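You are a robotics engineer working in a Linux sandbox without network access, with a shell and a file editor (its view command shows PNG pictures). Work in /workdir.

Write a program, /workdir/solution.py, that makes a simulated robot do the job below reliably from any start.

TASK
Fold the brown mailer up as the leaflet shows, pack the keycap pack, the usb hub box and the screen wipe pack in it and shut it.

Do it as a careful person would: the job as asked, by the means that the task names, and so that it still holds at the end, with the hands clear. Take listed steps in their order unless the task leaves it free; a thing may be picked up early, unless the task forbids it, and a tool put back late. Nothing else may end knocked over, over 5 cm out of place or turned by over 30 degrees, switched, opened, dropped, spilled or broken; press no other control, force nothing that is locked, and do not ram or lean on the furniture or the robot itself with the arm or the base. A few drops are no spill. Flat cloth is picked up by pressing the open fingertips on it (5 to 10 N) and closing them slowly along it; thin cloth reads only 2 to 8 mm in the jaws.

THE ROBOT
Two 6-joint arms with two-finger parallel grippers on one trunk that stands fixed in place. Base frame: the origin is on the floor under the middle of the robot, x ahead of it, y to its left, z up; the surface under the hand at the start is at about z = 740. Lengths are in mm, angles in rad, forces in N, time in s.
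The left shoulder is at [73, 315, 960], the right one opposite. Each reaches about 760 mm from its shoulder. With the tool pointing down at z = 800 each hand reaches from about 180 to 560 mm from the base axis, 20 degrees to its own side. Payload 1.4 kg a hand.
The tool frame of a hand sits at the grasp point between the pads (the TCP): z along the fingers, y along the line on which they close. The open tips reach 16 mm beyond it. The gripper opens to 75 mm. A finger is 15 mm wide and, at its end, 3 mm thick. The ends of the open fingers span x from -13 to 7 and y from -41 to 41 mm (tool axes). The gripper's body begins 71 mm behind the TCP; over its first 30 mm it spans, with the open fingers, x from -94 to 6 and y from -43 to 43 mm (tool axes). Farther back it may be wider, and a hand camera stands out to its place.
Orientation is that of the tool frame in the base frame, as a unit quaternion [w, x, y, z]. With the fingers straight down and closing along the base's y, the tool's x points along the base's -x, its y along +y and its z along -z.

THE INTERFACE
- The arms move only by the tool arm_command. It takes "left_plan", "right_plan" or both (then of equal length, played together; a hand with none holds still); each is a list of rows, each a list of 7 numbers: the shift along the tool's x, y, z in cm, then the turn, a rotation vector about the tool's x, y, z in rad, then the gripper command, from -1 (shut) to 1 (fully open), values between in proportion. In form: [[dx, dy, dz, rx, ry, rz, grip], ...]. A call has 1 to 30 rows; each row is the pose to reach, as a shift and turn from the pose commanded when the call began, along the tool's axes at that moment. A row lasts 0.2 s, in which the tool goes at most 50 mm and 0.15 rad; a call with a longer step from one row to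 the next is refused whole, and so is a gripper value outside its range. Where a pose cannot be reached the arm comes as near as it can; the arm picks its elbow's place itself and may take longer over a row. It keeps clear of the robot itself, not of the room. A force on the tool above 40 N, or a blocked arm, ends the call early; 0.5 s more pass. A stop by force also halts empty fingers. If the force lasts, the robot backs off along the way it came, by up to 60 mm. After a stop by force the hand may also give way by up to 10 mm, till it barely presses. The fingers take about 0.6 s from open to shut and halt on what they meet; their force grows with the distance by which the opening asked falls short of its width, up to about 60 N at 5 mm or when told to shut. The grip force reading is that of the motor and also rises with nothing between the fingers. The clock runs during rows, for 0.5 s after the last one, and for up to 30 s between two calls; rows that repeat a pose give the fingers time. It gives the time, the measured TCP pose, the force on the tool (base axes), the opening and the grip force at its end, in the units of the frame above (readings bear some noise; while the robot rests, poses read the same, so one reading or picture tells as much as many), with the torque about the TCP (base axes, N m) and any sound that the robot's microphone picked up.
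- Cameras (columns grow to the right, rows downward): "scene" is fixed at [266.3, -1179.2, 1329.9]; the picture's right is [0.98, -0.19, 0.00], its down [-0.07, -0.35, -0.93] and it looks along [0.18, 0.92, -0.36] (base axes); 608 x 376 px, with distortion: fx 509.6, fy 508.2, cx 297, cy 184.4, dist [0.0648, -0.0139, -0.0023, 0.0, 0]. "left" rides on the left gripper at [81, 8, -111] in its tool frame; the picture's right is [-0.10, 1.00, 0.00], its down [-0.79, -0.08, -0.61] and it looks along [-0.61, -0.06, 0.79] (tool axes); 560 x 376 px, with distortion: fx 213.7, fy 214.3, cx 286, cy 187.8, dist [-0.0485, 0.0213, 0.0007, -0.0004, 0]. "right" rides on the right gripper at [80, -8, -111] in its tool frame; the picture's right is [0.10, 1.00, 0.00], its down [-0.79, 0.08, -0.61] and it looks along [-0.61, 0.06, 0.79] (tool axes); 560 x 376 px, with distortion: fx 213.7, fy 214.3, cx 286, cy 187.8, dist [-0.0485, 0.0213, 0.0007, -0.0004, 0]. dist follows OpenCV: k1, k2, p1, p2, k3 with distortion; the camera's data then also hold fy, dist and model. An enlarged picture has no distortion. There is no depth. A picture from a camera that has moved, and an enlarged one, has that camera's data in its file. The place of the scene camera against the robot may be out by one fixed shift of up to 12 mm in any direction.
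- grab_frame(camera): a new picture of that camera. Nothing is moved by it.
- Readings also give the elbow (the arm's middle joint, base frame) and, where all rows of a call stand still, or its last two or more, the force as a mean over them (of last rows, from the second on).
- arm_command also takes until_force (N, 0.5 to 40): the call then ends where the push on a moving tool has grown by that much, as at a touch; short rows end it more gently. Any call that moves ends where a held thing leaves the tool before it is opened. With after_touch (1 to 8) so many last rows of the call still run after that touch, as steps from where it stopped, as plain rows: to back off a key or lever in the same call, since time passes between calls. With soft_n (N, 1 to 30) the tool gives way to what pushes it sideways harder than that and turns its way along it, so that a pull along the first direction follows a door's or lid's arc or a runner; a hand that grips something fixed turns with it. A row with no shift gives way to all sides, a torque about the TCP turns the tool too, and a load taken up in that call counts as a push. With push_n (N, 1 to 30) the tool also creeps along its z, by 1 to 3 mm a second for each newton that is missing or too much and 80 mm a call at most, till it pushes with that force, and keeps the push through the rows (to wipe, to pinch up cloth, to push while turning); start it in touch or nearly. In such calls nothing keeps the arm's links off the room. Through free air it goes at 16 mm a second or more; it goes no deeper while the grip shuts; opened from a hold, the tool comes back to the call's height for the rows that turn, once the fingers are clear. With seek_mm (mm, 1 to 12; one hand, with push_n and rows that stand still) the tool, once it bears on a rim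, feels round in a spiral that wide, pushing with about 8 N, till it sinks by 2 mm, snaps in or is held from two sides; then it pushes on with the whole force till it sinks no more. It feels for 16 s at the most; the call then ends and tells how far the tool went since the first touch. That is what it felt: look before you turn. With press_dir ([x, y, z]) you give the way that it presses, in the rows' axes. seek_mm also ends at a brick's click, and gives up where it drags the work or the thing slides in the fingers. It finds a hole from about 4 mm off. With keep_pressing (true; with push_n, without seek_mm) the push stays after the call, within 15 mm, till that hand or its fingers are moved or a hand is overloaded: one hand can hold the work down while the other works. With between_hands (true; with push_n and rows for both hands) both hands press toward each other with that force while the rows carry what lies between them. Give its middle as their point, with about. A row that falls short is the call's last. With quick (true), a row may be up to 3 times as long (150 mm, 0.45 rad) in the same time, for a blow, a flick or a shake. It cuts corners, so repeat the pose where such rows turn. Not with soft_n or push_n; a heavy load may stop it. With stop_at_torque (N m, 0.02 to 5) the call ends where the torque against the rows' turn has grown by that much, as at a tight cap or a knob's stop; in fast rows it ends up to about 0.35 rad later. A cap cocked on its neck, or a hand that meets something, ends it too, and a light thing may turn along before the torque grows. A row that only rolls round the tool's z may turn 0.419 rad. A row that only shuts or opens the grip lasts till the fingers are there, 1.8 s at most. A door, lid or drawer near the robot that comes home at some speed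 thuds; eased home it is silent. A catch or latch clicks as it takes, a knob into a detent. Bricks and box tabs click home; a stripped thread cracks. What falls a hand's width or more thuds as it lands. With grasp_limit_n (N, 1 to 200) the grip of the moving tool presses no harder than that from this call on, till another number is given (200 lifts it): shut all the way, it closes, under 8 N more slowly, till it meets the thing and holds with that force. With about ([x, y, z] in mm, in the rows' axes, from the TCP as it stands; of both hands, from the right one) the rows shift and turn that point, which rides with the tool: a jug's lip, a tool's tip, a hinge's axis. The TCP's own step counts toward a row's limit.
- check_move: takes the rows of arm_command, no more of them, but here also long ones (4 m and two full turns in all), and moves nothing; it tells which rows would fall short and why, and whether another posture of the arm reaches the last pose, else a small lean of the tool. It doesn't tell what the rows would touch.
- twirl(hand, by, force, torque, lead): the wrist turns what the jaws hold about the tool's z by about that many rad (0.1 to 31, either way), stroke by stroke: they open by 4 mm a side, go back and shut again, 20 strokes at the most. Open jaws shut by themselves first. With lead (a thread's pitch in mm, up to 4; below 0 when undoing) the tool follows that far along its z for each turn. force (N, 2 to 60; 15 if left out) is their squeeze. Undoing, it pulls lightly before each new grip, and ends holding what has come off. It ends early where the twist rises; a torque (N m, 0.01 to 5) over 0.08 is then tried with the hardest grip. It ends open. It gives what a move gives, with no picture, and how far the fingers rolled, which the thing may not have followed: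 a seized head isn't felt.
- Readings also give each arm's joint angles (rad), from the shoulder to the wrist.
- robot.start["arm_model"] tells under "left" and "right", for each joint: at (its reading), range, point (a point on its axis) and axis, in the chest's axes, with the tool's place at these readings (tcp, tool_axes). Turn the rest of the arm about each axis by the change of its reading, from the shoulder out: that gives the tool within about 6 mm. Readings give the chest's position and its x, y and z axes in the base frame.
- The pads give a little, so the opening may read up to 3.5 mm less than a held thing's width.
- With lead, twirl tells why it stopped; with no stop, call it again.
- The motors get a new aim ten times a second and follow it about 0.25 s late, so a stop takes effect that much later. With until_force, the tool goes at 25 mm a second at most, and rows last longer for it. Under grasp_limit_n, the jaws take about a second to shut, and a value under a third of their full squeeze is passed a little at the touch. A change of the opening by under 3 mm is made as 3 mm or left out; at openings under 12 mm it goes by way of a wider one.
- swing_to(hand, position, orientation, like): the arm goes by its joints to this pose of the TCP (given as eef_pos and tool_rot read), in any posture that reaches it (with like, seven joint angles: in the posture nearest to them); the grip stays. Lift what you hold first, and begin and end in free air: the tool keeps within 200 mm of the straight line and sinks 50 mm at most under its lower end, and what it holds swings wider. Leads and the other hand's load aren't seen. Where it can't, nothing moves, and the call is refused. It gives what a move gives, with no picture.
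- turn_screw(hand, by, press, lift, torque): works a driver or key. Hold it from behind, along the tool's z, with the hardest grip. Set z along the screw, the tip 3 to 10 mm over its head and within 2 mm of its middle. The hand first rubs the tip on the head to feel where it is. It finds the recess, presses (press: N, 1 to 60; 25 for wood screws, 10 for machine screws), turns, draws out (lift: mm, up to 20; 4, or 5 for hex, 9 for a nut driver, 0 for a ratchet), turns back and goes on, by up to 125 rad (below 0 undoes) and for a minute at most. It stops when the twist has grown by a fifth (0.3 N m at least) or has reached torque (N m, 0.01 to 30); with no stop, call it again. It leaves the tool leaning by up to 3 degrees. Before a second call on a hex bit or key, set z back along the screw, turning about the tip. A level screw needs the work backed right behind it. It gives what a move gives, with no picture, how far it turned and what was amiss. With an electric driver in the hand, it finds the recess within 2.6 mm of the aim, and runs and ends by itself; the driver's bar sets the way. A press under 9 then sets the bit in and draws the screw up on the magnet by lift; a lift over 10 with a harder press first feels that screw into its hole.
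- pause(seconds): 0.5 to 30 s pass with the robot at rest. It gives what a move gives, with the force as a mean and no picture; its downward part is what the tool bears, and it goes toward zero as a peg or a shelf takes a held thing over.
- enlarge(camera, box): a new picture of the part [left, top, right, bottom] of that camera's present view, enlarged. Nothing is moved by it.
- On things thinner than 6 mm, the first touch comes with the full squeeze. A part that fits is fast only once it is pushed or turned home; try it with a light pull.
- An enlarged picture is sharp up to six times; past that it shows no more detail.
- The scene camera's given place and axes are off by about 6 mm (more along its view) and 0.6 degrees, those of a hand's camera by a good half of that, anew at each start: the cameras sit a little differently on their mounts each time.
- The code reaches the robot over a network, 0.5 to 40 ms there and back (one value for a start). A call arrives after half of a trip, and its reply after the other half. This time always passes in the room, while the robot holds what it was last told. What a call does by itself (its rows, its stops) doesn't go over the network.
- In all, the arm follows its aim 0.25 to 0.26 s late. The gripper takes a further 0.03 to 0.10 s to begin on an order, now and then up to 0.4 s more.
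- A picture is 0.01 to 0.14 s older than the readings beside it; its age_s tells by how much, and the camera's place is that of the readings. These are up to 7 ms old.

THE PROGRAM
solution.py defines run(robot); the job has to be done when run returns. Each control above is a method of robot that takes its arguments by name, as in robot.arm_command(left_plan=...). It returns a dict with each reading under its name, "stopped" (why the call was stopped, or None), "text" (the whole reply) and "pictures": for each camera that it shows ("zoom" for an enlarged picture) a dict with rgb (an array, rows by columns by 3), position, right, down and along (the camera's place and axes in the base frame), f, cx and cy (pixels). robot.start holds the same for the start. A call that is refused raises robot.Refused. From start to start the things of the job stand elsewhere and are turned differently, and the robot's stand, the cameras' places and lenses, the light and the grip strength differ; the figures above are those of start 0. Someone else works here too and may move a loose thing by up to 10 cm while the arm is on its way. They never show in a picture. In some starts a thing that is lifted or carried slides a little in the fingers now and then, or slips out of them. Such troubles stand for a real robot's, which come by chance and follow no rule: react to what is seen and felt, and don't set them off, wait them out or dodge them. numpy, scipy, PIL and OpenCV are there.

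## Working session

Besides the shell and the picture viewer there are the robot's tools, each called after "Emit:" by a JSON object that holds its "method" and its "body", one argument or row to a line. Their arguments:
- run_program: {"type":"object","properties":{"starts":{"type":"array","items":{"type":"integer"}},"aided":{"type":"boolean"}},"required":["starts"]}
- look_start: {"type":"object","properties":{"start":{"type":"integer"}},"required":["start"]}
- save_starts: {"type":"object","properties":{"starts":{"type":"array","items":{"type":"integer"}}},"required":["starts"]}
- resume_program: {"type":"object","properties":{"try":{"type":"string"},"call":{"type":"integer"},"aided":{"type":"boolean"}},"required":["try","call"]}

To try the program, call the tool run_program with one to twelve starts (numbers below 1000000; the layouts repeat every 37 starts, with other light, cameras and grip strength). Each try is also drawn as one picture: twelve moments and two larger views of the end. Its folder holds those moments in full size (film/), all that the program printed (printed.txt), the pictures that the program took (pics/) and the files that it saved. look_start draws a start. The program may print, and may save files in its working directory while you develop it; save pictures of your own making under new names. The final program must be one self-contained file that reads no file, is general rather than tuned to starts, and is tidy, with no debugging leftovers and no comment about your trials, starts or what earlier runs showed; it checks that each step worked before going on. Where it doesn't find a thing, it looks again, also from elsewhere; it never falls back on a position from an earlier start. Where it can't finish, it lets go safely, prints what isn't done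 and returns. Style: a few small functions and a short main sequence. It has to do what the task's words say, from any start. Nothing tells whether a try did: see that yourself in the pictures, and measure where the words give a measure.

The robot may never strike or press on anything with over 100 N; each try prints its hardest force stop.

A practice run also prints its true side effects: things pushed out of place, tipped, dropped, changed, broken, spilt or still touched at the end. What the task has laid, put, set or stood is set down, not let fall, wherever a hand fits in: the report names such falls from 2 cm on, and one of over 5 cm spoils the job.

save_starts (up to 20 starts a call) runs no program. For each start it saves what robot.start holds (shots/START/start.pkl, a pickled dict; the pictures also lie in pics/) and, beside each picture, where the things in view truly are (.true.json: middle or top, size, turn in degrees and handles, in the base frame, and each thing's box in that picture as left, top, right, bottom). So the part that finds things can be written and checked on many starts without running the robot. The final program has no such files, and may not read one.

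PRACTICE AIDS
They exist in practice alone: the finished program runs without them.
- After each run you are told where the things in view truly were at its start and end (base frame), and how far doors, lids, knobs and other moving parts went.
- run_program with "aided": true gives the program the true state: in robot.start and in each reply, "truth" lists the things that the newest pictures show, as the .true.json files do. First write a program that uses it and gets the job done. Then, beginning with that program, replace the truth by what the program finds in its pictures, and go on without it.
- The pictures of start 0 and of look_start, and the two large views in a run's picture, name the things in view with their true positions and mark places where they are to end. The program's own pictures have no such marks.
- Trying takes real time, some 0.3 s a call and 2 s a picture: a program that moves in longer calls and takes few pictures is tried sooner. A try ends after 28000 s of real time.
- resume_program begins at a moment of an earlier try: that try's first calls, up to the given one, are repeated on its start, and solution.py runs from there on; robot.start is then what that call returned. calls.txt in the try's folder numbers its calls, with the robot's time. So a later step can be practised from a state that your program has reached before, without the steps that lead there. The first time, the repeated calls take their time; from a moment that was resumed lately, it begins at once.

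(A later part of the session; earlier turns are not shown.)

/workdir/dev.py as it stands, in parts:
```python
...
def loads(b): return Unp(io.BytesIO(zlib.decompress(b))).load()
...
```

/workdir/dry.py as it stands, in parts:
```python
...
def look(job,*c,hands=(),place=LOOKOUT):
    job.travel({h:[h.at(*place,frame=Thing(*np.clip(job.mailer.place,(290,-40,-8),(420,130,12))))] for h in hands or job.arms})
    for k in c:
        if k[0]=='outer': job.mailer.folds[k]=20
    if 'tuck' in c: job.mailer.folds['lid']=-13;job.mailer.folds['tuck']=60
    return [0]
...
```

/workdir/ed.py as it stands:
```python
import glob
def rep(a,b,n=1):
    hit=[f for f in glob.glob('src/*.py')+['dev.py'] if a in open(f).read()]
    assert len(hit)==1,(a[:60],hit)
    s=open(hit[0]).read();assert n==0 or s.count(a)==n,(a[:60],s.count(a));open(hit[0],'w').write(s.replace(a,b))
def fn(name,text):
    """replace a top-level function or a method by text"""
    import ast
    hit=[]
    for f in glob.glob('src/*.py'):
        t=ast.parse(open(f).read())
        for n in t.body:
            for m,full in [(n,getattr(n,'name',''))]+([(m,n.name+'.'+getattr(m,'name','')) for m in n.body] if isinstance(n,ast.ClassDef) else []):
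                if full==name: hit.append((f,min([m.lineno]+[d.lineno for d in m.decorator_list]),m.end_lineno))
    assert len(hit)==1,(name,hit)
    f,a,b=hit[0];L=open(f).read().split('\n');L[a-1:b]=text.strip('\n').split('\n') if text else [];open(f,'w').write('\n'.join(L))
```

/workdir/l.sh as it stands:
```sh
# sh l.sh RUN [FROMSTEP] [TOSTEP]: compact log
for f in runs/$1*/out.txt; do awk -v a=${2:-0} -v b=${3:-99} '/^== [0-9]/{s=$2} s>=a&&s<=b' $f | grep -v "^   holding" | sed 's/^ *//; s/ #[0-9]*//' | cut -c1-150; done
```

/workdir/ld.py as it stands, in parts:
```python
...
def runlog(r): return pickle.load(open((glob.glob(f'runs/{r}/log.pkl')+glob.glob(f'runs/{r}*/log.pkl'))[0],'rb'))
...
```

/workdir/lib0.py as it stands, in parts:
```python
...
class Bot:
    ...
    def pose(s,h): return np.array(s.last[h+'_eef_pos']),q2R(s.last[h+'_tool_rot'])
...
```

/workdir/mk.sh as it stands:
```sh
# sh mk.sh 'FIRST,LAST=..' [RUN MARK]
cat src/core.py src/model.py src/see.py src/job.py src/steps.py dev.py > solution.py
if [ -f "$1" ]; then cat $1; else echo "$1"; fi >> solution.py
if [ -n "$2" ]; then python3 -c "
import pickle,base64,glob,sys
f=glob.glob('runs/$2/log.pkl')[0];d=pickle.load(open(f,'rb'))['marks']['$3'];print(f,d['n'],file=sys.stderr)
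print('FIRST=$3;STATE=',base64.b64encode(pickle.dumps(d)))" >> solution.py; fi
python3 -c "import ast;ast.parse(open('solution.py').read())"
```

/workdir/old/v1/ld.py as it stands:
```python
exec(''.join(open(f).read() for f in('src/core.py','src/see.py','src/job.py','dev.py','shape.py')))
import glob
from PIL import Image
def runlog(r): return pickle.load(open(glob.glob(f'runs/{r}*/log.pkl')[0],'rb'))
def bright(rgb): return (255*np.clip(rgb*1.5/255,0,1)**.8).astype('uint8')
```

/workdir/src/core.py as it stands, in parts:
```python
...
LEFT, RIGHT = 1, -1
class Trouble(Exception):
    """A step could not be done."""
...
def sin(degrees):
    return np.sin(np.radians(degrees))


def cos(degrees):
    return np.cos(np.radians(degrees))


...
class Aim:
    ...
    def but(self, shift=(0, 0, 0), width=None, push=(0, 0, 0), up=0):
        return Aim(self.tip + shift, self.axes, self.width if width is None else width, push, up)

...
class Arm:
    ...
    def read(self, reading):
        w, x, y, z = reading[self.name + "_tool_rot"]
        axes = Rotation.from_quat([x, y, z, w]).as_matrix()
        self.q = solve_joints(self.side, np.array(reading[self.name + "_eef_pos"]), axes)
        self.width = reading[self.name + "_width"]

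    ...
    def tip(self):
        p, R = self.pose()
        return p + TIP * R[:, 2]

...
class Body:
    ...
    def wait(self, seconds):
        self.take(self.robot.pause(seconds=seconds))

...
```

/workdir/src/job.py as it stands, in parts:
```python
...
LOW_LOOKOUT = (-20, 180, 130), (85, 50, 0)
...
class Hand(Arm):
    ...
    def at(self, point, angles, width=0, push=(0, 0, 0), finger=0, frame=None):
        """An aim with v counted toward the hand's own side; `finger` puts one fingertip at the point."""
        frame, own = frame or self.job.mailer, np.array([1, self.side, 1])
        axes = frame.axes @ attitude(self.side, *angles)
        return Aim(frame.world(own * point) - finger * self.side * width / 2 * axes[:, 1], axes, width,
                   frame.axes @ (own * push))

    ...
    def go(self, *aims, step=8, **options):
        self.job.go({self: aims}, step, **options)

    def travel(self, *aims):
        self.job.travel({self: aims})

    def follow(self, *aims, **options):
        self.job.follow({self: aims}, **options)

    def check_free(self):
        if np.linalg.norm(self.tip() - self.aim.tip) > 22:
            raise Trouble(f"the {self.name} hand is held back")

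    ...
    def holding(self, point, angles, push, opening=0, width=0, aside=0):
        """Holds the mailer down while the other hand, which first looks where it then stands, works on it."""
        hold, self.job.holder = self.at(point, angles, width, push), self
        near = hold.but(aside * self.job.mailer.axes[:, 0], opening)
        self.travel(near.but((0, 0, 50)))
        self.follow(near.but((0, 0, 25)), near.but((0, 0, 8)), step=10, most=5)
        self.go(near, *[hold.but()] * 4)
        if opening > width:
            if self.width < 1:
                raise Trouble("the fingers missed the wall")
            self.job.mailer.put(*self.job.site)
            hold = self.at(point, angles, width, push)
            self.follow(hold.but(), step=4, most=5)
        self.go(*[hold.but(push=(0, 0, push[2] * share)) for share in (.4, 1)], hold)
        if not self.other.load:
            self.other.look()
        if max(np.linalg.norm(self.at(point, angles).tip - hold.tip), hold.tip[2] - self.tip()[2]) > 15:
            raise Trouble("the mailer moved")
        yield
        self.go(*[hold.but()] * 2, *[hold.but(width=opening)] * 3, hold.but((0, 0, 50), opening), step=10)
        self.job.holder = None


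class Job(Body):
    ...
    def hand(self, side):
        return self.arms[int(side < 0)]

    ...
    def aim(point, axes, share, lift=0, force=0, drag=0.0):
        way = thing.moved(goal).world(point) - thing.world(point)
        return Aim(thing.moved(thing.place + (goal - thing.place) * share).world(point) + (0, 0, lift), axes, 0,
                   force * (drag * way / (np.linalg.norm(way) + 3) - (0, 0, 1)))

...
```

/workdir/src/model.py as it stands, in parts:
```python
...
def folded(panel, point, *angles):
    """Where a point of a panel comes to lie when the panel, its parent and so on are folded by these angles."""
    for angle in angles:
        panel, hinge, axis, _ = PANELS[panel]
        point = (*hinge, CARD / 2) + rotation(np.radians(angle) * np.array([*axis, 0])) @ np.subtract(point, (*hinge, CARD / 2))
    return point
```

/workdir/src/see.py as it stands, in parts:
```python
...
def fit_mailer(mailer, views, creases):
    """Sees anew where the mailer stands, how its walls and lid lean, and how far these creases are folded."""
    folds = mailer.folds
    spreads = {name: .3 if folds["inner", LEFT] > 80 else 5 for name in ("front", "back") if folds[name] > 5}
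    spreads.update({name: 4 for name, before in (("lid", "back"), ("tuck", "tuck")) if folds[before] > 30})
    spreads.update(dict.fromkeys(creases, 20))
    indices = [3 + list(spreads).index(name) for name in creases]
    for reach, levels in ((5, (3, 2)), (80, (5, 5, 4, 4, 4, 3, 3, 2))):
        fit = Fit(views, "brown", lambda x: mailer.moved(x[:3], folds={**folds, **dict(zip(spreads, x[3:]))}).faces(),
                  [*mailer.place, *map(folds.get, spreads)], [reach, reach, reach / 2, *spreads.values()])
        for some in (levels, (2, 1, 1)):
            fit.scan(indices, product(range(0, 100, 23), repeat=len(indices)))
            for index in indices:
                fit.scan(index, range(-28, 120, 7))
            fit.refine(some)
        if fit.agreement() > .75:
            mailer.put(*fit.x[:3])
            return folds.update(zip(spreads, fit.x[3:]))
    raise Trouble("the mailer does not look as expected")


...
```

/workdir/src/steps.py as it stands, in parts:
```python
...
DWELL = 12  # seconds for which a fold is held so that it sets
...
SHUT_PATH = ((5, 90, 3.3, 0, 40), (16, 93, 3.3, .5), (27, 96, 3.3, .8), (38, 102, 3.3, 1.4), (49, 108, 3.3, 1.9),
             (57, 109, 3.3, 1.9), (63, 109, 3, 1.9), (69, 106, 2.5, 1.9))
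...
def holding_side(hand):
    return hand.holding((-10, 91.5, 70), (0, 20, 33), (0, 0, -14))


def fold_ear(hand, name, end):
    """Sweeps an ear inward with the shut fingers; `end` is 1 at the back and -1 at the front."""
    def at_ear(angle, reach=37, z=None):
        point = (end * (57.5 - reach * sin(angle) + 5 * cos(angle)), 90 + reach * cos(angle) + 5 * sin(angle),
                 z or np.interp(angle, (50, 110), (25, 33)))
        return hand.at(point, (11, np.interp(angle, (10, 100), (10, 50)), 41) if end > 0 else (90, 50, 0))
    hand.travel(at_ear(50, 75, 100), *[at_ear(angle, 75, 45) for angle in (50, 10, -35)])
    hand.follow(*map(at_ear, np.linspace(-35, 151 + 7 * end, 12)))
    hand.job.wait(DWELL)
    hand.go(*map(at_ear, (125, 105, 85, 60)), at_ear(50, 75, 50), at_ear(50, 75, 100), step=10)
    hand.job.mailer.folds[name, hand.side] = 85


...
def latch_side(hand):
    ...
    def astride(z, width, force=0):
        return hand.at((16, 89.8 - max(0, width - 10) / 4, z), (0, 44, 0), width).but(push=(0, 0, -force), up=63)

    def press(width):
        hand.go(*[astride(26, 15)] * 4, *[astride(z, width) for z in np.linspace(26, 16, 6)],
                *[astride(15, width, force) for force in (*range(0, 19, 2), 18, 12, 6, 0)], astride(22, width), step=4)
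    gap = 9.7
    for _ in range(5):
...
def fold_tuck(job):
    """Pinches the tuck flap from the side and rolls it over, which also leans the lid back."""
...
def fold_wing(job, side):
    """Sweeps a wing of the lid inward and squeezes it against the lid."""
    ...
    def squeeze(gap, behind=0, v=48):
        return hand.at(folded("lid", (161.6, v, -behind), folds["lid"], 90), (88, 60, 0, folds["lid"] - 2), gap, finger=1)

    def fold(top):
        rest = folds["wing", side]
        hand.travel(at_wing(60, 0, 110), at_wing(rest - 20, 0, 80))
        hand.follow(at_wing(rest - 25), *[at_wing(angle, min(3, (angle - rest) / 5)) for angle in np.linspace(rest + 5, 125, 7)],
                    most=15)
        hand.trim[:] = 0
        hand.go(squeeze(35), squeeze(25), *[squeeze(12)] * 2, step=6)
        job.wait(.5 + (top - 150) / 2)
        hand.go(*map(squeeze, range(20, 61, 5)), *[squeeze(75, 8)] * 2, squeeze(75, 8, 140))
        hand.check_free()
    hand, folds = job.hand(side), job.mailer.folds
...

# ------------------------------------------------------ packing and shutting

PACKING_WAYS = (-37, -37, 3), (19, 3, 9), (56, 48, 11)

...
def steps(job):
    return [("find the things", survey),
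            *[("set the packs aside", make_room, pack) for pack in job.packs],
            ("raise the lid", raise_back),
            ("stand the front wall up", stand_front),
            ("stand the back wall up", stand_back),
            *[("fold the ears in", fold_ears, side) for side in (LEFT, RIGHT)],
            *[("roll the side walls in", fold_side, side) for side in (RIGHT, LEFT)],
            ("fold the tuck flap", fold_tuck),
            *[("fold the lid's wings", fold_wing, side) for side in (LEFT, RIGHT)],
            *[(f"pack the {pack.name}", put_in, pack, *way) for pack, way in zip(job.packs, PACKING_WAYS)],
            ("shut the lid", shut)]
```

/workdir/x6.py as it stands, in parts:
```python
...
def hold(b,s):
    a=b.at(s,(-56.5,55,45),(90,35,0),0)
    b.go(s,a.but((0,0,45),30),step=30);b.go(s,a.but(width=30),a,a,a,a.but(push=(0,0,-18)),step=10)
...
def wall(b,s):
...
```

```bash
cd /workdir && sh l.sh 083 9 13 | sed 's/ lfe=85(35)//' | grep -v tip_side
```

```text
== 9 roll the side walls in call 294 t=582
look l [394 0 -1] a=0.94 err[-5.3 -1.7 -0.8] F=85(85) B=69(70) Lid=10(10) lbe=85(92) rfe=84(82) rbe=88(89)
look r [398 0 0] a=0.97 err[-2.9 -1.9 -1.3] F=88(88) B=70(71) Lid=11(10)
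lean_lid L[-62 52 44]e[3 1 1]w3 R[83 -157 88]e[0 -2 -1]w40 M[3 2 1] rbe=89
lean_lid R[80 -135 88]e[-3 0 -1]w40
lean_lid R[85 -83 88]e[2 1 -1]w40
lean_lid
. R[84 -82 87]e[1 2 -1]w2 B=70
. R[84 -82 88]e[1 2 -1]w2
lean_lid
lean_lid R[48 -82 92]e[0 2 -1]w2 M[3 2 1]/1 B=92 F=89 Lid=9
lean_lid R[64 -83 94]e[5 1 1]w2 M[2 2 1]/2 B=85 F=90 Lid=-3
lean_lid R[73 -85 89]e[7 -1 -1]w2 M[2 2 1] B=84 F=88 Lid=-16
lean_lid
wait L[-62 52 44]e[3 0 1]w3 R[71 -85 90]e[5 -1 -1]w2 M[2 1 1] B=86 Lid=-18 rw=-2
. L[-63 52 44]e[2 0 1]w3 R[59 -84 95]e[-3 0 3]w2 M[1 1 1]/2 B=90 F=90 Lid=-16
. R[54 -84 97]e[-3 0 4]w2 M[1 1 1]/3 B=91 F=91 Lid=-10
. R[52 -85 94]e[-9 -1 2]w30 M[1 1 1] B=88 F=88 Lid=-2
. R[51 -85 95]e[-10 -1 2]w30
.
lean_lid L[-63 51 44]e[2 0 1]w3 R[51 -163 93]e[-10 -3 1]w30 M[2 1 1] rw=-1
look r [396 -2 -1] a=0.97 err[-3.8 -3.1 -0.9] F=88(88) B=87(88) Lid=-0(-2)
rest L[-61 53 44]e[2 0 1]w3 R[-17 -297 179]e[-4 1 -1]w0 M[4 3 1]
wait M[8 -36 8]/38
look r [398 -1 0] a=0.97 err[-1.2 -3.3 -1.3] F=89(89) B=86(86) Lid=-2(-2) ro=16(0)
raise_side L[-65 56 42]e[-1 4 -1]w3 R[-8 -236 60]e[-3 0 -2]w0 M[1 3 1] ro=15
raise_side R[-4 -217 19]e[1 -3 -2]w0
raise_side L[-65 56 42]e[-1 3 -1]w3 R[-2 -180 82]e[3 2 4]w0 rfe=84 ri=7 ro=40 rt=8
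. R[-2 -150 81]e[-4 2 1]w75 rfe=88 ri=5 ro=76 rt=6
roll_side R[-1 -117 81]e[-3 -5 -4]w75 rbe=90 rfe=90 ri=11 ro=90 rt=14
. R[3 -93 68]e[1 -7 -3]w75 ri=12 rt=52
. R[2 -74 56]e[-3 -1 -1]w65 rt=78
. R[7 -71 42]e[-1 2 1]w54 ri=16 rt=98
. R[11 -72 27]e[0 2 3]w49 ri=36 rt=99
. R[13 -76 21]e[2 2 6]w40 ri=47
. R[14 -83 20]e[3 0 5]w27 ri=61 rt=98
! STOPPED 348 stopped in row 1 (right hand): the held thing left the tool; the commanded pose is now the measured one
roll_side L[-65 55 42]e[-1 3 -1]w3f26 R[15 -89 22]e[4 -1 6]w16 M[2 3 2] ri=98 rt=74
! STOPPED 350 stopped in row 6 (right hand): the held thing left the tool; the commanded pose is now the measured one
! STOPPED 351 stopped in row 4 (right hand): the held thing left the tool; the commanded pose is now the measured one
! 352 heard: click, click
press L[-65 55 39]e[-1 2 -4]w3f27 R[14 -93 18]e[-2 -3 -4]w9.6 M[2 2 2]/3 B=88 F=91 ri=97.3 ro=89.7 rt=83.0
press L[-65 54 39]e[0 2 -4]w3 R[15 -92 21]e[-1 -4 -1]w15 M[2 2 2]/1 F=90 ri=89.1 ro=89.6 rt=90.2
latch_side R[3 -125 100]e[1 0 0]w30 B=89 ri=89 ro=90 rt=90
== 10 roll the side walls in call 355 t=696
look r [399 -2 0] a=0.97 err[-1.3 -3.8 -1.4] F=89(90) B=89(88) Lid=-2(-2) rfe=90(90) rbe=90(90) ro=90(90) rt=90(90) ri=90(89)
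look l [390 -2 0] a=0.92 err[-5.3 -5. -0.8] F=88(90) B=88(88) Lid=-2(-2)
rest L[-15 301 178]e[-4 0 -2]w0 R[-57 -51 43]e[-1 -1 0]w2 M[5 5 1]/1
wait R[-59 36 139]e[-3 9 5]w2
look l [379 8 1] a=0.93 err[-5.6 -2.1 -0.3] F=91(91) B=87(88) Lid=-1(-2) lo=2(0)
fold_ear L[100 153 42]e[-4 5 -3]w0 R[-53 -53 41]e[-6 7 -2]w3 M[6 2 0]
fold_ear L[38 57 33]e[-1 -1 0]w0 M[7 2 0] lbe=154 lfe=36
wait L[38 57 32]e[-1 -1 -1]w0 R[-52 -53 41]e[-6 7 -2]w3
fold_ear L[8 141 107]e[4 -1 7]w0 M[6 3 0] lbe=92 lfe=34
fold_ear L[-107 152 42]e[-2 4 -3]w0 R[-52 -52 41]e[-6 7 -2]w3
fold_ear L[-31 62 34]e[1 -1 1]w0 lfe=151
wait L[-30 62 34]e[1 -1 1]w0
fold_ear L[-4 137 104]e[-1 -5 4]w0 lfe=90
rest L[2 292 179]e[-3 1 -1]w0
wait R[-43 29 134]e[3 8 -7]w3 M[14 42 -4]/42
look l [385 6 0] a=0.95 err[-6.8 -3.6 -1. ] F=91(90) B=87(88) Lid=-1(-2) lo=20(-0)
raise_side L[-10 235 68]e[-5 3 -3]w0 R[-54 -53 42]e[-2 5 -1]w3 M[7 4 1]/1 lo=18
raise_side L[-5 217 27]e[0 5 -2]w0
raise_side L[-5 175 79]e[0 -7 2]w0 R[-54 -54 42]e[-2 4 -1]w3 M[7 3 1] li=6 lo=43 lt=7
. L[-3 153 78]e[-5 1 -2]w75 R[-55 -54 42]e[-2 4 -1]w3 li=4 lo=75 lt=5
roll_side L[-3 120 80]e[-5 8 -6]w75 lfe=90 li=11 lo=90 lt=15
. L[5 93 69]e[3 8 -3]w75 li=12 lt=58
. L[0 76 52]e[-5 4 -5]w65 li=11 lt=90
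. L[4 72 40]e[-4 0 -1]w54 R[-55 -53 42]e[-2 5 -1]w3 li=24 lt=100
. L[8 78 22]e[-3 4 -2]w48 R[-55 -54 42]e[-2 4 -1]w3 li=47 lt=99
. L[7 75 13]e[-4 -3 -2]w40 R[-55 -53 42]e[-2 5 -1]w3 lbe=90 li=52
. L[8 83 13]e[-3 -1 -2]w27 R[-55 -54 42]e[-2 4 -1]w3 lbe=89 lfe=89 li=72 lo=89 lt=91
roll_side L[8 86 14]e[-3 -2 -2]w17 M[7 2 1] lbe=90 lfe=90 li=98 lo=90 lt=74
! STOPPED 432 stopped in row 6 (left hand): the held thing left the tool; the commanded pose is now the measured one
! STOPPED 433 stopped in row 4 (left hand): the held thing left the tool; the commanded pose is now the measured one
! 434 heard: click, click
press L[9 91 15]e[-7 2 -7]w10.0 R[-57 -54 42]e[-4 4 -1]w3f14 M[5 3 2]/1 B=89 F=89 li=89.4 lo=89.6 lt=91.0 ri=89.2 ro=89.6 rt=90.2
press L[15 91 21]e[-1 3 -1]w16 R[-57 -54 42]e[-5 4 -1]w3 M[5 2 2] li=88.9 lt=90.4
latch_side L[1 125 100]e[-2 0 0]w30 li=89 lo=90 lt=90 ri=89 ro=90 rt=90
== 11 fold the tuck flap call 437 t=876
look r [389 6 1] a=0.97 err[-1.4 -2.3 -0.9] F=90(89) B=89(89) Lid=-0(-2) lfe=90(90) lbe=90(90) lo=90(90) lt=90(90) li=90(89)
look l [385 2 0] a=0.86 err[-5.6 -1.8 -1.2] F=90(90) B=89(89) Lid=-2(-1)
fold L[63 112 188]e[-1 2 -4]w40 R[-55 -53 44]e[-3 1 1]w2 M[6 2 1]/1 Lid=-1
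fold L[65 60 190]e[0 2 -3]w40
fold L[110 58 162]e[-4 0 11]w2 R[-53 -54 44]e[-1 0 1]w2 M[8 0 0]/1 B=85 Lid=-27 T=107
wait L[109 57 162]e[-4 -1 10]w2 R[-53 -54 44]e[-1 -1 1]w2
fold L[80 131 179]e[-1 1 -2]w30 M[8 0 1]/1 B=89 T=62
look l [386 -2 -1] a=0.95 err[-6.5 -3.2 -1.6] B=89(89) Lid=-11(-11) T=62(62)
== 12 fold the lid's wings call 459 t=919
look r [391 -2 0] a=0.97 err[-2.2 -3.5 -1.4] B=89(89) Lid=-9(-11) T=63(62)
look l [385 0 -1] a=0.95 err[-7. -2.6 -1.2] F=90(91) B=89(89) Lid=-11(-10) T=64(62)
fold L[116 162 86]e[-4 5 -8]w50 R[-53 -53 42]e[-2 0 -1]w3 M[7 3 1]
fold L[57 63 111]e[2 1 2]w50 lw=128 Lid=-11
fold L[65 58 107]e[5 11 0]w10.2 R[-52 -53 42]e[-2 0 -1]w3 M[8 2 1] B=90 lw=166 Lid=-13
fold L[36 140 110]e[-1 2 -2]w75 R[-52 -53 42]e[-1 0 -1]w3 M[8 2 0] B=91 lw=90
look l [387 0 -2] a=0.95 err[-6.1 -1.9 -1.4] Lid=-4(-6) T=54(54) lw=89(90)
== 13 fold the lid's wings call 486 t=960
look l [387 2 -1] a=0.94 err[-6.6 -0.6 -0.4] F=90(91) B=89(91) Lid=-3(-6) T=53(54)
look r [397 -1 0] a=0.96 err[-0.9 -3.6 -1.1] Lid=-2(-6) T=53(54)
fold L[-62 56 42]e[1 3 -1]w2 R[111 -158 97]e[-3 -1 -7]w50 M[1 4 1]
fold L[-62 56 42]e[1 2 -1]w2 R[52 -61 110]e[4 1 1]w50 B=89 Lid=-7 rw=128
! STOPPED 508 stopped in row 7 (right hand): the held thing left the tool; the commanded pose is now the measured one
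fold L[-60 56 42]e[3 3 -1]w2f21 R[62 -54 111]e[8 -6 4]w10.4 M[4 6 3]/1 B=91 Lid=-6 rw=167
fold L[-60 56 42]e[3 2 -1]w2 R[30 -138 107]e[-1 0 -2]w75 M[4 5 3] rw=93
look r [397 1 2] a=0.96 err[-3.7 -3.1 -1.3] Lid=-4(-2) T=51(37) rw=84(93)
== END call 515 t=1004
```

```bash
cd /workdir; sh l.sh 080_start13 6 8 | tail -42 | cut -c1-130; grep -h "holding" runs/080_start13/out.txt | grep lfe | cut -c1-140 | head
```

```text
== 6 stand the back wall up call 169 t=317
look 0 [369 0 -3] a=0.89 err[-2.8 -3.9 -0.4] B=33(33) Lid=8(9)
look l [366 4 -4] a=0.94 err[-5.9 0.4 -1.1] F=84(84) B=35(32) Lid=7(9)
push_back L[190 97 108]e[-1 1 -3]w68 R[1 -183 2]e[-4 -1 -4]w68 M[6 0 1]
push_back L[-51 88 53]e[8 -1 6]w68f11 M[5 -1 1] B=139 F=82 lbe=-5 lw=0 Lid=23 rbe=-5
fold_back L[-52 88 50]e[7 -1 3]w69 B=142 F=81 lbe=-11 Lid=19 rbe=-11
wait L[-52 88 50]e[7 -1 2]w69 lbe=-12 rbe=-12
fold_back L[84 109 167]e[1 -1 -1]w68 R[1 -184 2]e[-4 -2 -4]w68 B=84 lbe=-1 Lid=11 rbe=-1
look l [365 3 -4] a=0.95 err[-5.9 -1.1 -1.1] F=82(81) B=80(82) Lid=12(11)
push_back L[92 107 159]e[-1 1 -2]w69 R[2 -182 2]e[-4 -2 -4]w68 M[6 1 1] B=82
push_back L[-52 89 51]e[10 0 10]w69f14 B=141 F=80 lbe=-7 Lid=21 rbe=-7
fold_back L[-55 89 47]e[7 0 6]w69f17 B=145 F=78 lbe=-17 Lid=15 rbe=-17
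wait L[-57 90 43]e[5 0 2]w69 B=148 F=66 lbe=-28 Lid=14 rbe=-28
fold_back L[78 110 166]e[1 -1 -3]w69 B=87 F=78 lbe=-13 Lid=11 rbe=-13
look l [367 3 -5] a=0.83 err[-3.9 -0.4 -1.7] F=76(78) B=82(85) Lid=18(11) lbe=0(-13) rbe=0(-13)
== 7 fold the ears in call 204 t=407
look r [370 2 -4] a=0.85 err[-0.9 -1.9 -1.2] F=76(78) B=82(85) Lid=16(11) lbe=0(-13) rbe=0(-13)
look l [385 4 0] a=0.79 err[ 1.4 -4.2 -1.8] F=84(93) B=83(82) Lid=11(10) lbe=0(-13) rbe=0(-12)
fold_ear L[104 150 42]e[-1 2 -3]w0 R[-59 -54 43]e[-8 2 0]w2 M[-1 3 2]/1
! 220 the right forearm leant on something, up to 4 N
! 221 the right forearm leant on something, up to 4 N
fold_ear L[42 58 35]e[3 0 2]w0 R[-59 -55 42]e[-8 1 -1]w2 M[-1 2 2] B=68 lbe=154
wait L[41 58 34]e[2 0 1]w0
fold_ear L[6 140 104]e[3 -2 4]w0 M[-2 2 2] lbe=92
fold_ear L[-105 151 43]e[0 2 -2]w0
fold_ear L[-30 98 25]e[2 35 -8]w0 R[-52 -62 42]e[-2 -6 -1]w3 M[10 -10 -2] lfe=58
wait L[-29 96 25]e[3 33 -8]w0 R[-52 -63 43]e[-2 -7 0]w3 lfe=63
fold_ear L[10 131 112]e[13 -12 12]w0 R[-53 -63 43]e[-2 -7 0]w3 M[9 -10 -2]
look l [389 -9 -3] a=0.92 err[-5.2 -3.5 -1.1] F=87(93) B=69(68) Lid=8(10) lfe=85(63) lbe=85(92) rbe=0(-12)
== 8 fold the ears in call 249 t=495
look l [388 -8 -2] a=0.95 err[-5.7 -2.9 -1. ] F=85(84) B=69(68) Lid=9(10) lfe=85(35) rbe=0(-12)
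look r [400 -2 0] a=0.95 err[ 0.8 -3.1 -0.7] F=85(88) B=69(70) Lid=14(10) lfe=85(35) rbe=0(-12)
fold_ear L[-65 54 44]e[1 0 1]w3 R[104 -151 42]e[-1 -2 -3]w0 M[-1 4 1]
fold_ear L[-65 54 45]e[1 0 2]w3 R[40 -57 33]e[1 1 0]w0 rbe=150
wait R[40 -57 33]e[1 0 0]w0
fold_ear L[-65 54 44]e[1 0 1]w3 R[7 -140 104]e[4 2 4]w0 rbe=89
fold_ear R[-106 -150 44]e[-1 -2 -1]w0
fold_ear L[-65 55 44]e[1 0 1]w3 R[-30 -63 34]e[2 0 1]w0 rfe=138
wait L[-65 55 44]e[1 1 1]w3
fold_ear R[-5 -139 101]e[-1 3 1]w0 rfe=82
look r [397 0 -1] a=0.97 err[-2.3 -1.7 -1.3] F=88(88) B=69(70) Lid=12(10) lfe=85(35) rfe=84(82) rbe=88(89)
   holding #204 L[-34 149 198]e[0 0 -2]w0 R[9 -180 58]e[3 2 2]w68 M[4 0 2] B=85 lfe=0
   holding #249 L[-43 163 198]e[-2 1 -2]w0 R[-51 -44 93]e[2 2 0]w44 M[5 4 2] F=84 lfe=35
```

```bash
cd /workdir && cat > t21.py <<'E'
exec(open('ld.py').read())
for r in sorted(glob.glob('runs/080*')):
    d=runlog(r[5:]);o=[]
    for l in d['log']:
        if l['cam']=='scene' or not l['state']: continue
        b=loads(l['state']);h=b.holder
        if h is None or abs(h.aim.push[2]+18)>.1 or 'front wall' not in l['fresh']: continue
        y=b.mailer.axes.T@h.pose()[1][:,1];y*=np.sign(y[0])
        o.append(f"{h.name[0]}{90-np.degrees(np.arcsin(y[2])):.0f}/{l['T']['front wall']['now']:.0f}/t{h.trim[0]:.0f}e{(h.tip()-h.aim.tip)[0]:.0f}")
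    print(r[9:],*o)
E
python3 t21.py
```

```text
start13 r94/93/t4e-8 r95/93/t4e-2 l89/88/t2e1 l89/88/t2e1 l89/89/t1e3 l90/89/t-1e-1 l90/89/t-1e-1 l90/89/t1e-1 l90/89/t1e-1 r90/90/t-0e-2 r92/91/t3e-3 r90/90/t-1e-2 r90/90/t3e-2 r90/90/t3e-2 r92/91/t5e-4 r93/91/t5e-4 l91/90/t3e0 l91/90/t3e3
start17 r90/90/t1e-2 r90/90/t1e-1 l91/91/t2e0 l91/91/t2e1 l90/89/t-2e-2 l92/91/t2e-2 l92/91/t2e-2 r89/91/t3e3 r89/90/t1e0 r90/90/t2e1 r90/90/t2e3 r89/90/t-0e1 r89/90/t-0e1 l90/90/t2e1 l90/89/t2e0
start20 r88/88/t-2e2 r88/88/t-2e2 l91/90/t2e-5 l91/90/t2e-6 l90/90/t1e-4 l91/90/t3e-2 l91/91/t3e-1 r89/91/t1e2 r90/90/t1e-1 r91/91/t3e-2 r91/91/t3e-1 r91/91/t2e1 r91/91/t2e2 l89/90/t0e1 l90/91/t0e-27 l90/90/t2e-4
start22 r91/91/t2e-1 r91/90/t2e-1 l91/91/t4e-3 l92/92/t4e-3 l91/90/t2e-3 l91/91/t3e-1 l91/91/t3e-0 r90/91/t3e-1 r90/90/t2e1 r90/90/t3e-0 r90/90/t3e-0 r90/90/t2e1 r89/90/t2e-0 l91/90/t4e0 l92/91/t4e1
start25 r91/90/t2e-7 r91/90/t2e-6 l92/91/t3e-3 l92/92/t3e-3 l91/90/t2e-3 l90/90/t1e-3 l91/90/t1e-3 r91/90/t1e-2 r92/91/t3e-3 r92/91/t4e-4 r93/91/t4e-3 r91/90/t3e-4 r92/91/t3e-5 l91/91/t4e-0 l92/91/t4e1
start3 r92/91/t2e-3 r92/91/t2e-3 l90/90/t1e-0 l91/90/t1e-1 l90/89/t2e-0 l90/89/t1e-2 l90/90/t1e-1 r89/90/t-0e3 r91/90/t-1e-2 r90/90/t-2e-0 r89/90/t-2e0 r90/90/t0e-0
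```

```bash
cd /workdir && for r in 22 20 25 17 13; do echo "# $r"; awk '/^== 14/,/^== 17/' runs/080_start$r/out.txt | awk '/^== /{if(l)print l; l=""} /release/{l=l" REL:"$3} {for(i=1;i<=NF;i++) if($i~/^(scr|usb|key)\[/){k=substr($i,1,3);v[k]=$i" "$(i+1)" "$(i+2)}} /M\[/{match($0,/M\[[^]]*\]/);M=substr($0,RSTART,RLENGTH)} /release/{l=$0;sub(/ *release #[0-9]*/,"",l);l=substr(l,1,60);f=1;next} f&&/put_in/{l=l" => "M" "v["scr"]" "v["usb"]" "v["key"];f=0}'; done
```

```text
# 22
 R[4 -39 13]e[0 -2 -3]w56 B=91 scr[5 -32 11]0/0 => M[0 2 -1] scr[4 -34 11]2/0  
 L[4 2 22]e[0 -1 0]w46 scr[4 -47 11]3/0 usb[2 4 12]-1/0 => M[-1 2 -1] scr[4 -47 11]3/0 usb[2 4 12]-1/0 
 L[5 48 26]e[1 0 2]w51 usb[2 1 12]1/0 key[6 53 12]1/0 => M[-1 2 0] scr[4 -47 11]3/0 usb[2 1 12]1/0 key[6 53 12]1/0
# 20
 R[3 -38 12]e[-1 -1 -4]w56 scr[4 -37 11]2/0 => M[1 -2 0] scr[3 -39 11]5/0  
 L[4 2 23]e[0 -1 1]w46 scr[4 -52 11]4/0 usb[3 2 12]1/0 => M[1 -1 0] scr[4 -52 11]4/0 usb[3 2 12]1/0 
 L[5 51 26]e[1 3 2]w51 usb[2 0 12]2/0 key[4 52 12]1/0 => M[1 -1 0] scr[4 -52 11]4/0 usb[2 -1 12]2/0 key[4 52 12]1/0
# 25
 R[4 -37 13]e[0 0 -3]w56 scr[-1 -36 11]2/0 => M[0 -1 0] scr[-1 -36 11]2/0  
 L[4 4 21]e[0 1 -1]w46 scr[1 -50 11]2/0 usb[-1 2 12]0/0 => M[0 -1 0] scr[1 -51 11]3/0 usb[-1 2 12]0/0 
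 L[5 52 25]e[1 4 1]w51 usb[-2 0 12]1/0 key[4 52 12]-0/0 => M[0 -1 0] scr[1 -51 11]3/0 usb[-2 -3 12]2/0 key[4 52 12]-0/0
# 17
 R[5 -38 11]e[1 -1 -5]w56 scr[0 -36 11]2/0 =>  scr[0 -36 11]2/0  
 L[4 3 21]e[0 0 -1]w46 scr[0 -50 11]1/0 usb[1 2 12]-0/0 =>  scr[0 -50 11]1/0 usb[1 2 12]-0/0 
 L[3 50 22]e[-1 2 -2]w51 usb[1 -3 12]2/0 key[2 51 12]1/0 => M[0 -1 0] scr[0 -50 11]1/0 usb[1 -3 12]2/0 key[2 51 12]1/0
# 13
 R[4 -40 13]e[0 -3 -3]w56 scr[9 -32 11]2/0 => M[4 3 0] scr[8 -35 11]4/0  
 L[2 3 21]e[-2 0 -1]w46 scr[8 -47 11]5/0 usb[10 6 12]2/0 => M[4 3 0] scr[8 -47 11]5/0 usb[10 6 12]2/0 
 L[4 51 25]e[0 3 1]w51 usb[9 2 12]3/0 key[6 55 12]4/0 => M[4 2 0] scr[9 -47 11]5/0 usb[8 1 12]3/0 key[6 55 12]4/0
```

```bash
cd /workdir && cat > e.py <<'E'
from ed import *
rep("(-37, -37, 3), (19, 3, 9), (56, 48, 11)","(-38, -38, 3), (19, 6, 9), (56, 46, 11)")
rep('''        hand.go(*map(squeeze, range(20, 61, 5)), *[squeeze(75, 8)] * 2, squeeze(75, 8, 140))
''','''        hand.go(squeeze(20, 0, 53), squeeze(28, 0, 60), squeeze(36, 2, 66), squeeze(44, 4, 72), squeeze(52, 6, 78),
                squeeze(62, 8, 86), *[squeeze(75, 10, 95)] * 2, squeeze(75, 10, 150))
''')
rep('''            self.follow(hold.but(), step=4, most=5)
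        self.go(*[hold.but(push=(0, 0, push[2] * share)) for share in (.4, 1)], hold)
''','''            self.go(hold.but(), step=4)
        self.go(*[hold.but(push=(0, 0, push[2] * share)) for share in (.4, 1)], hold)
        if opening > width:
            self.trim[0] += np.clip(np.degrees(self.side * self.pose()[1][2, 1]) - 1.5, -6, 6)
            self.go(hold)
''')
rep('''    spreads.update(dict.fromkeys(creases, 20))
''','''    spreads.update({("back ear", side): 5 for side in (LEFT, RIGHT) if folds["back"] > 60 > folds["back ear", side] + 50})
    spreads.update(dict.fromkeys(creases, 20))
''')
rep('''    hand.follow(*map(at_ear, np.linspace(-35, 151 + 7 * end, 12)))
''','''    hand.follow(*map(at_ear, np.linspace(-35, 151 + 7 * end, 12)))
    hand.check_free()
''')
rep('''                *[astride(15, width, force) for force in (*range(0, 19, 2), 18, 12, 6, 0)], astride(22, width), step=4)
''','''                *[astride(15, width, force) for force in range(0, 19, 2)], step=4)
        hand.go(*[astride(15, width, force) for force in (12, 6, 0)], astride(22, width), step=4)
''')
rep('''# ------------------------------------------------------ packing and shutting
''','''def fold_flaps(job):
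    folds = job.mailer.folds
    if folds["tuck"] < 45:
        fold_tuck(job)
    for side in (LEFT, RIGHT):
        if folds["wing", side] < 76:
            fold_wing(job, side)


# ------------------------------------------------------ packing and shutting
''')
rep('''            ("fold the tuck flap", fold_tuck),
            *[("fold the lid's wings", fold_wing, side) for side in (LEFT, RIGHT)],
''','''            ("fold the lid's flaps", fold_flaps),
''')
fn('shut','''def lower_lid(hand):
    """Pulls the lid down by its tuck flap, which is kept bent so that it goes in behind the front wall."""
    def at_flap(lid, tuck, inward=0.0, along=0.0, reach=38, off=0):
        tilt = max(0, lid - 25)
        point = folded("tuck", (229.5 + reach, 15, -off), tuck, lid, 91) + (0, 0, 3.5 * cos(tilt))
        push = (-inward * cos(lid + tuck) - along * cos(lid), 0, -inward * sin(lid + tuck) - along * sin(lid))
        return hand.at(point, (90, 30, 0, tilt), 46, push, -1)

    def on_lid(lid, tilt, force):
        return hand.at(folded("lid", (195.6, 15, 0), lid, 91) + (0, 0, 3.5), (90, 30, 0, tilt), 50, (0, 0, -force), 1)
    rest = np.array([hand.job.mailer.folds[name] for name in ("lid", "tuck")])
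    hand.travel(hand.at((0, 170, 225), (90, 30, 0), 46), at_flap(*rest, off=25))
    hand.follow(at_flap(*rest, reach=42, off=5), at_flap(*rest, 1, 0, 42), at_flap(*rest + (8, 15), 3, -.8, 41),
                *[at_flap(*each) for each in SHUT_PATH if each[0] > rest[0] + 8], most=10)
    hand.trim[:] = 0
    hand.go(on_lid(70, 35, 2), on_lid(78, 15, 3), on_lid(87, -3, 3), step=4)
    hand.go(hand.aim.but((0, 0, 25)), step=6)


def shut(job):
    hand, folds, job.unsure = job.hand(LEFT), job.mailer.folds, ["lid", "tuck"]
    job.look("tuck")
    if folds["lid"] < 10:
        fold_flaps(job)
    with holding_side(hand.other):
        if folds["lid"] < 60:
            lower_lid(hand)
        press = hand.at((-30, 15, 69), (90, 30, 0), 20)
        hand.go(press.but((0, 0, 30)), press, press.but(push=(0, 0, -5)), step=6)
        job.wait(DWELL)
        hand.go(press, press.but((0, 0, 40)), step=4)
    folds.update(lid=90, tuck=90)
    job.look("lid", place=LOW_LOOKOUT)
    if folds["lid"] < 85:
        raise Trouble("the lid stands open")
''')
E
python3 e.py && python3 dry.py '[13]' 6 15 q 2>&1 | tail -8; sh mk.sh "LAST=15"
```

```text
start 13
  tip_sideways:219 fold_side:291 21 {'ease': (-6.15, '[0 0 0 0 0 0 0 0 0 0 6]')}
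  tip_sideways:221 fold_side:291 19 {'ease': (-6.15, '[6 0 0 0 0 0 0 0 0 0]')}
  lower_lid:389 shut:404 10 {'ease': (-1.22, '[0 0 0 0 1]')}
```

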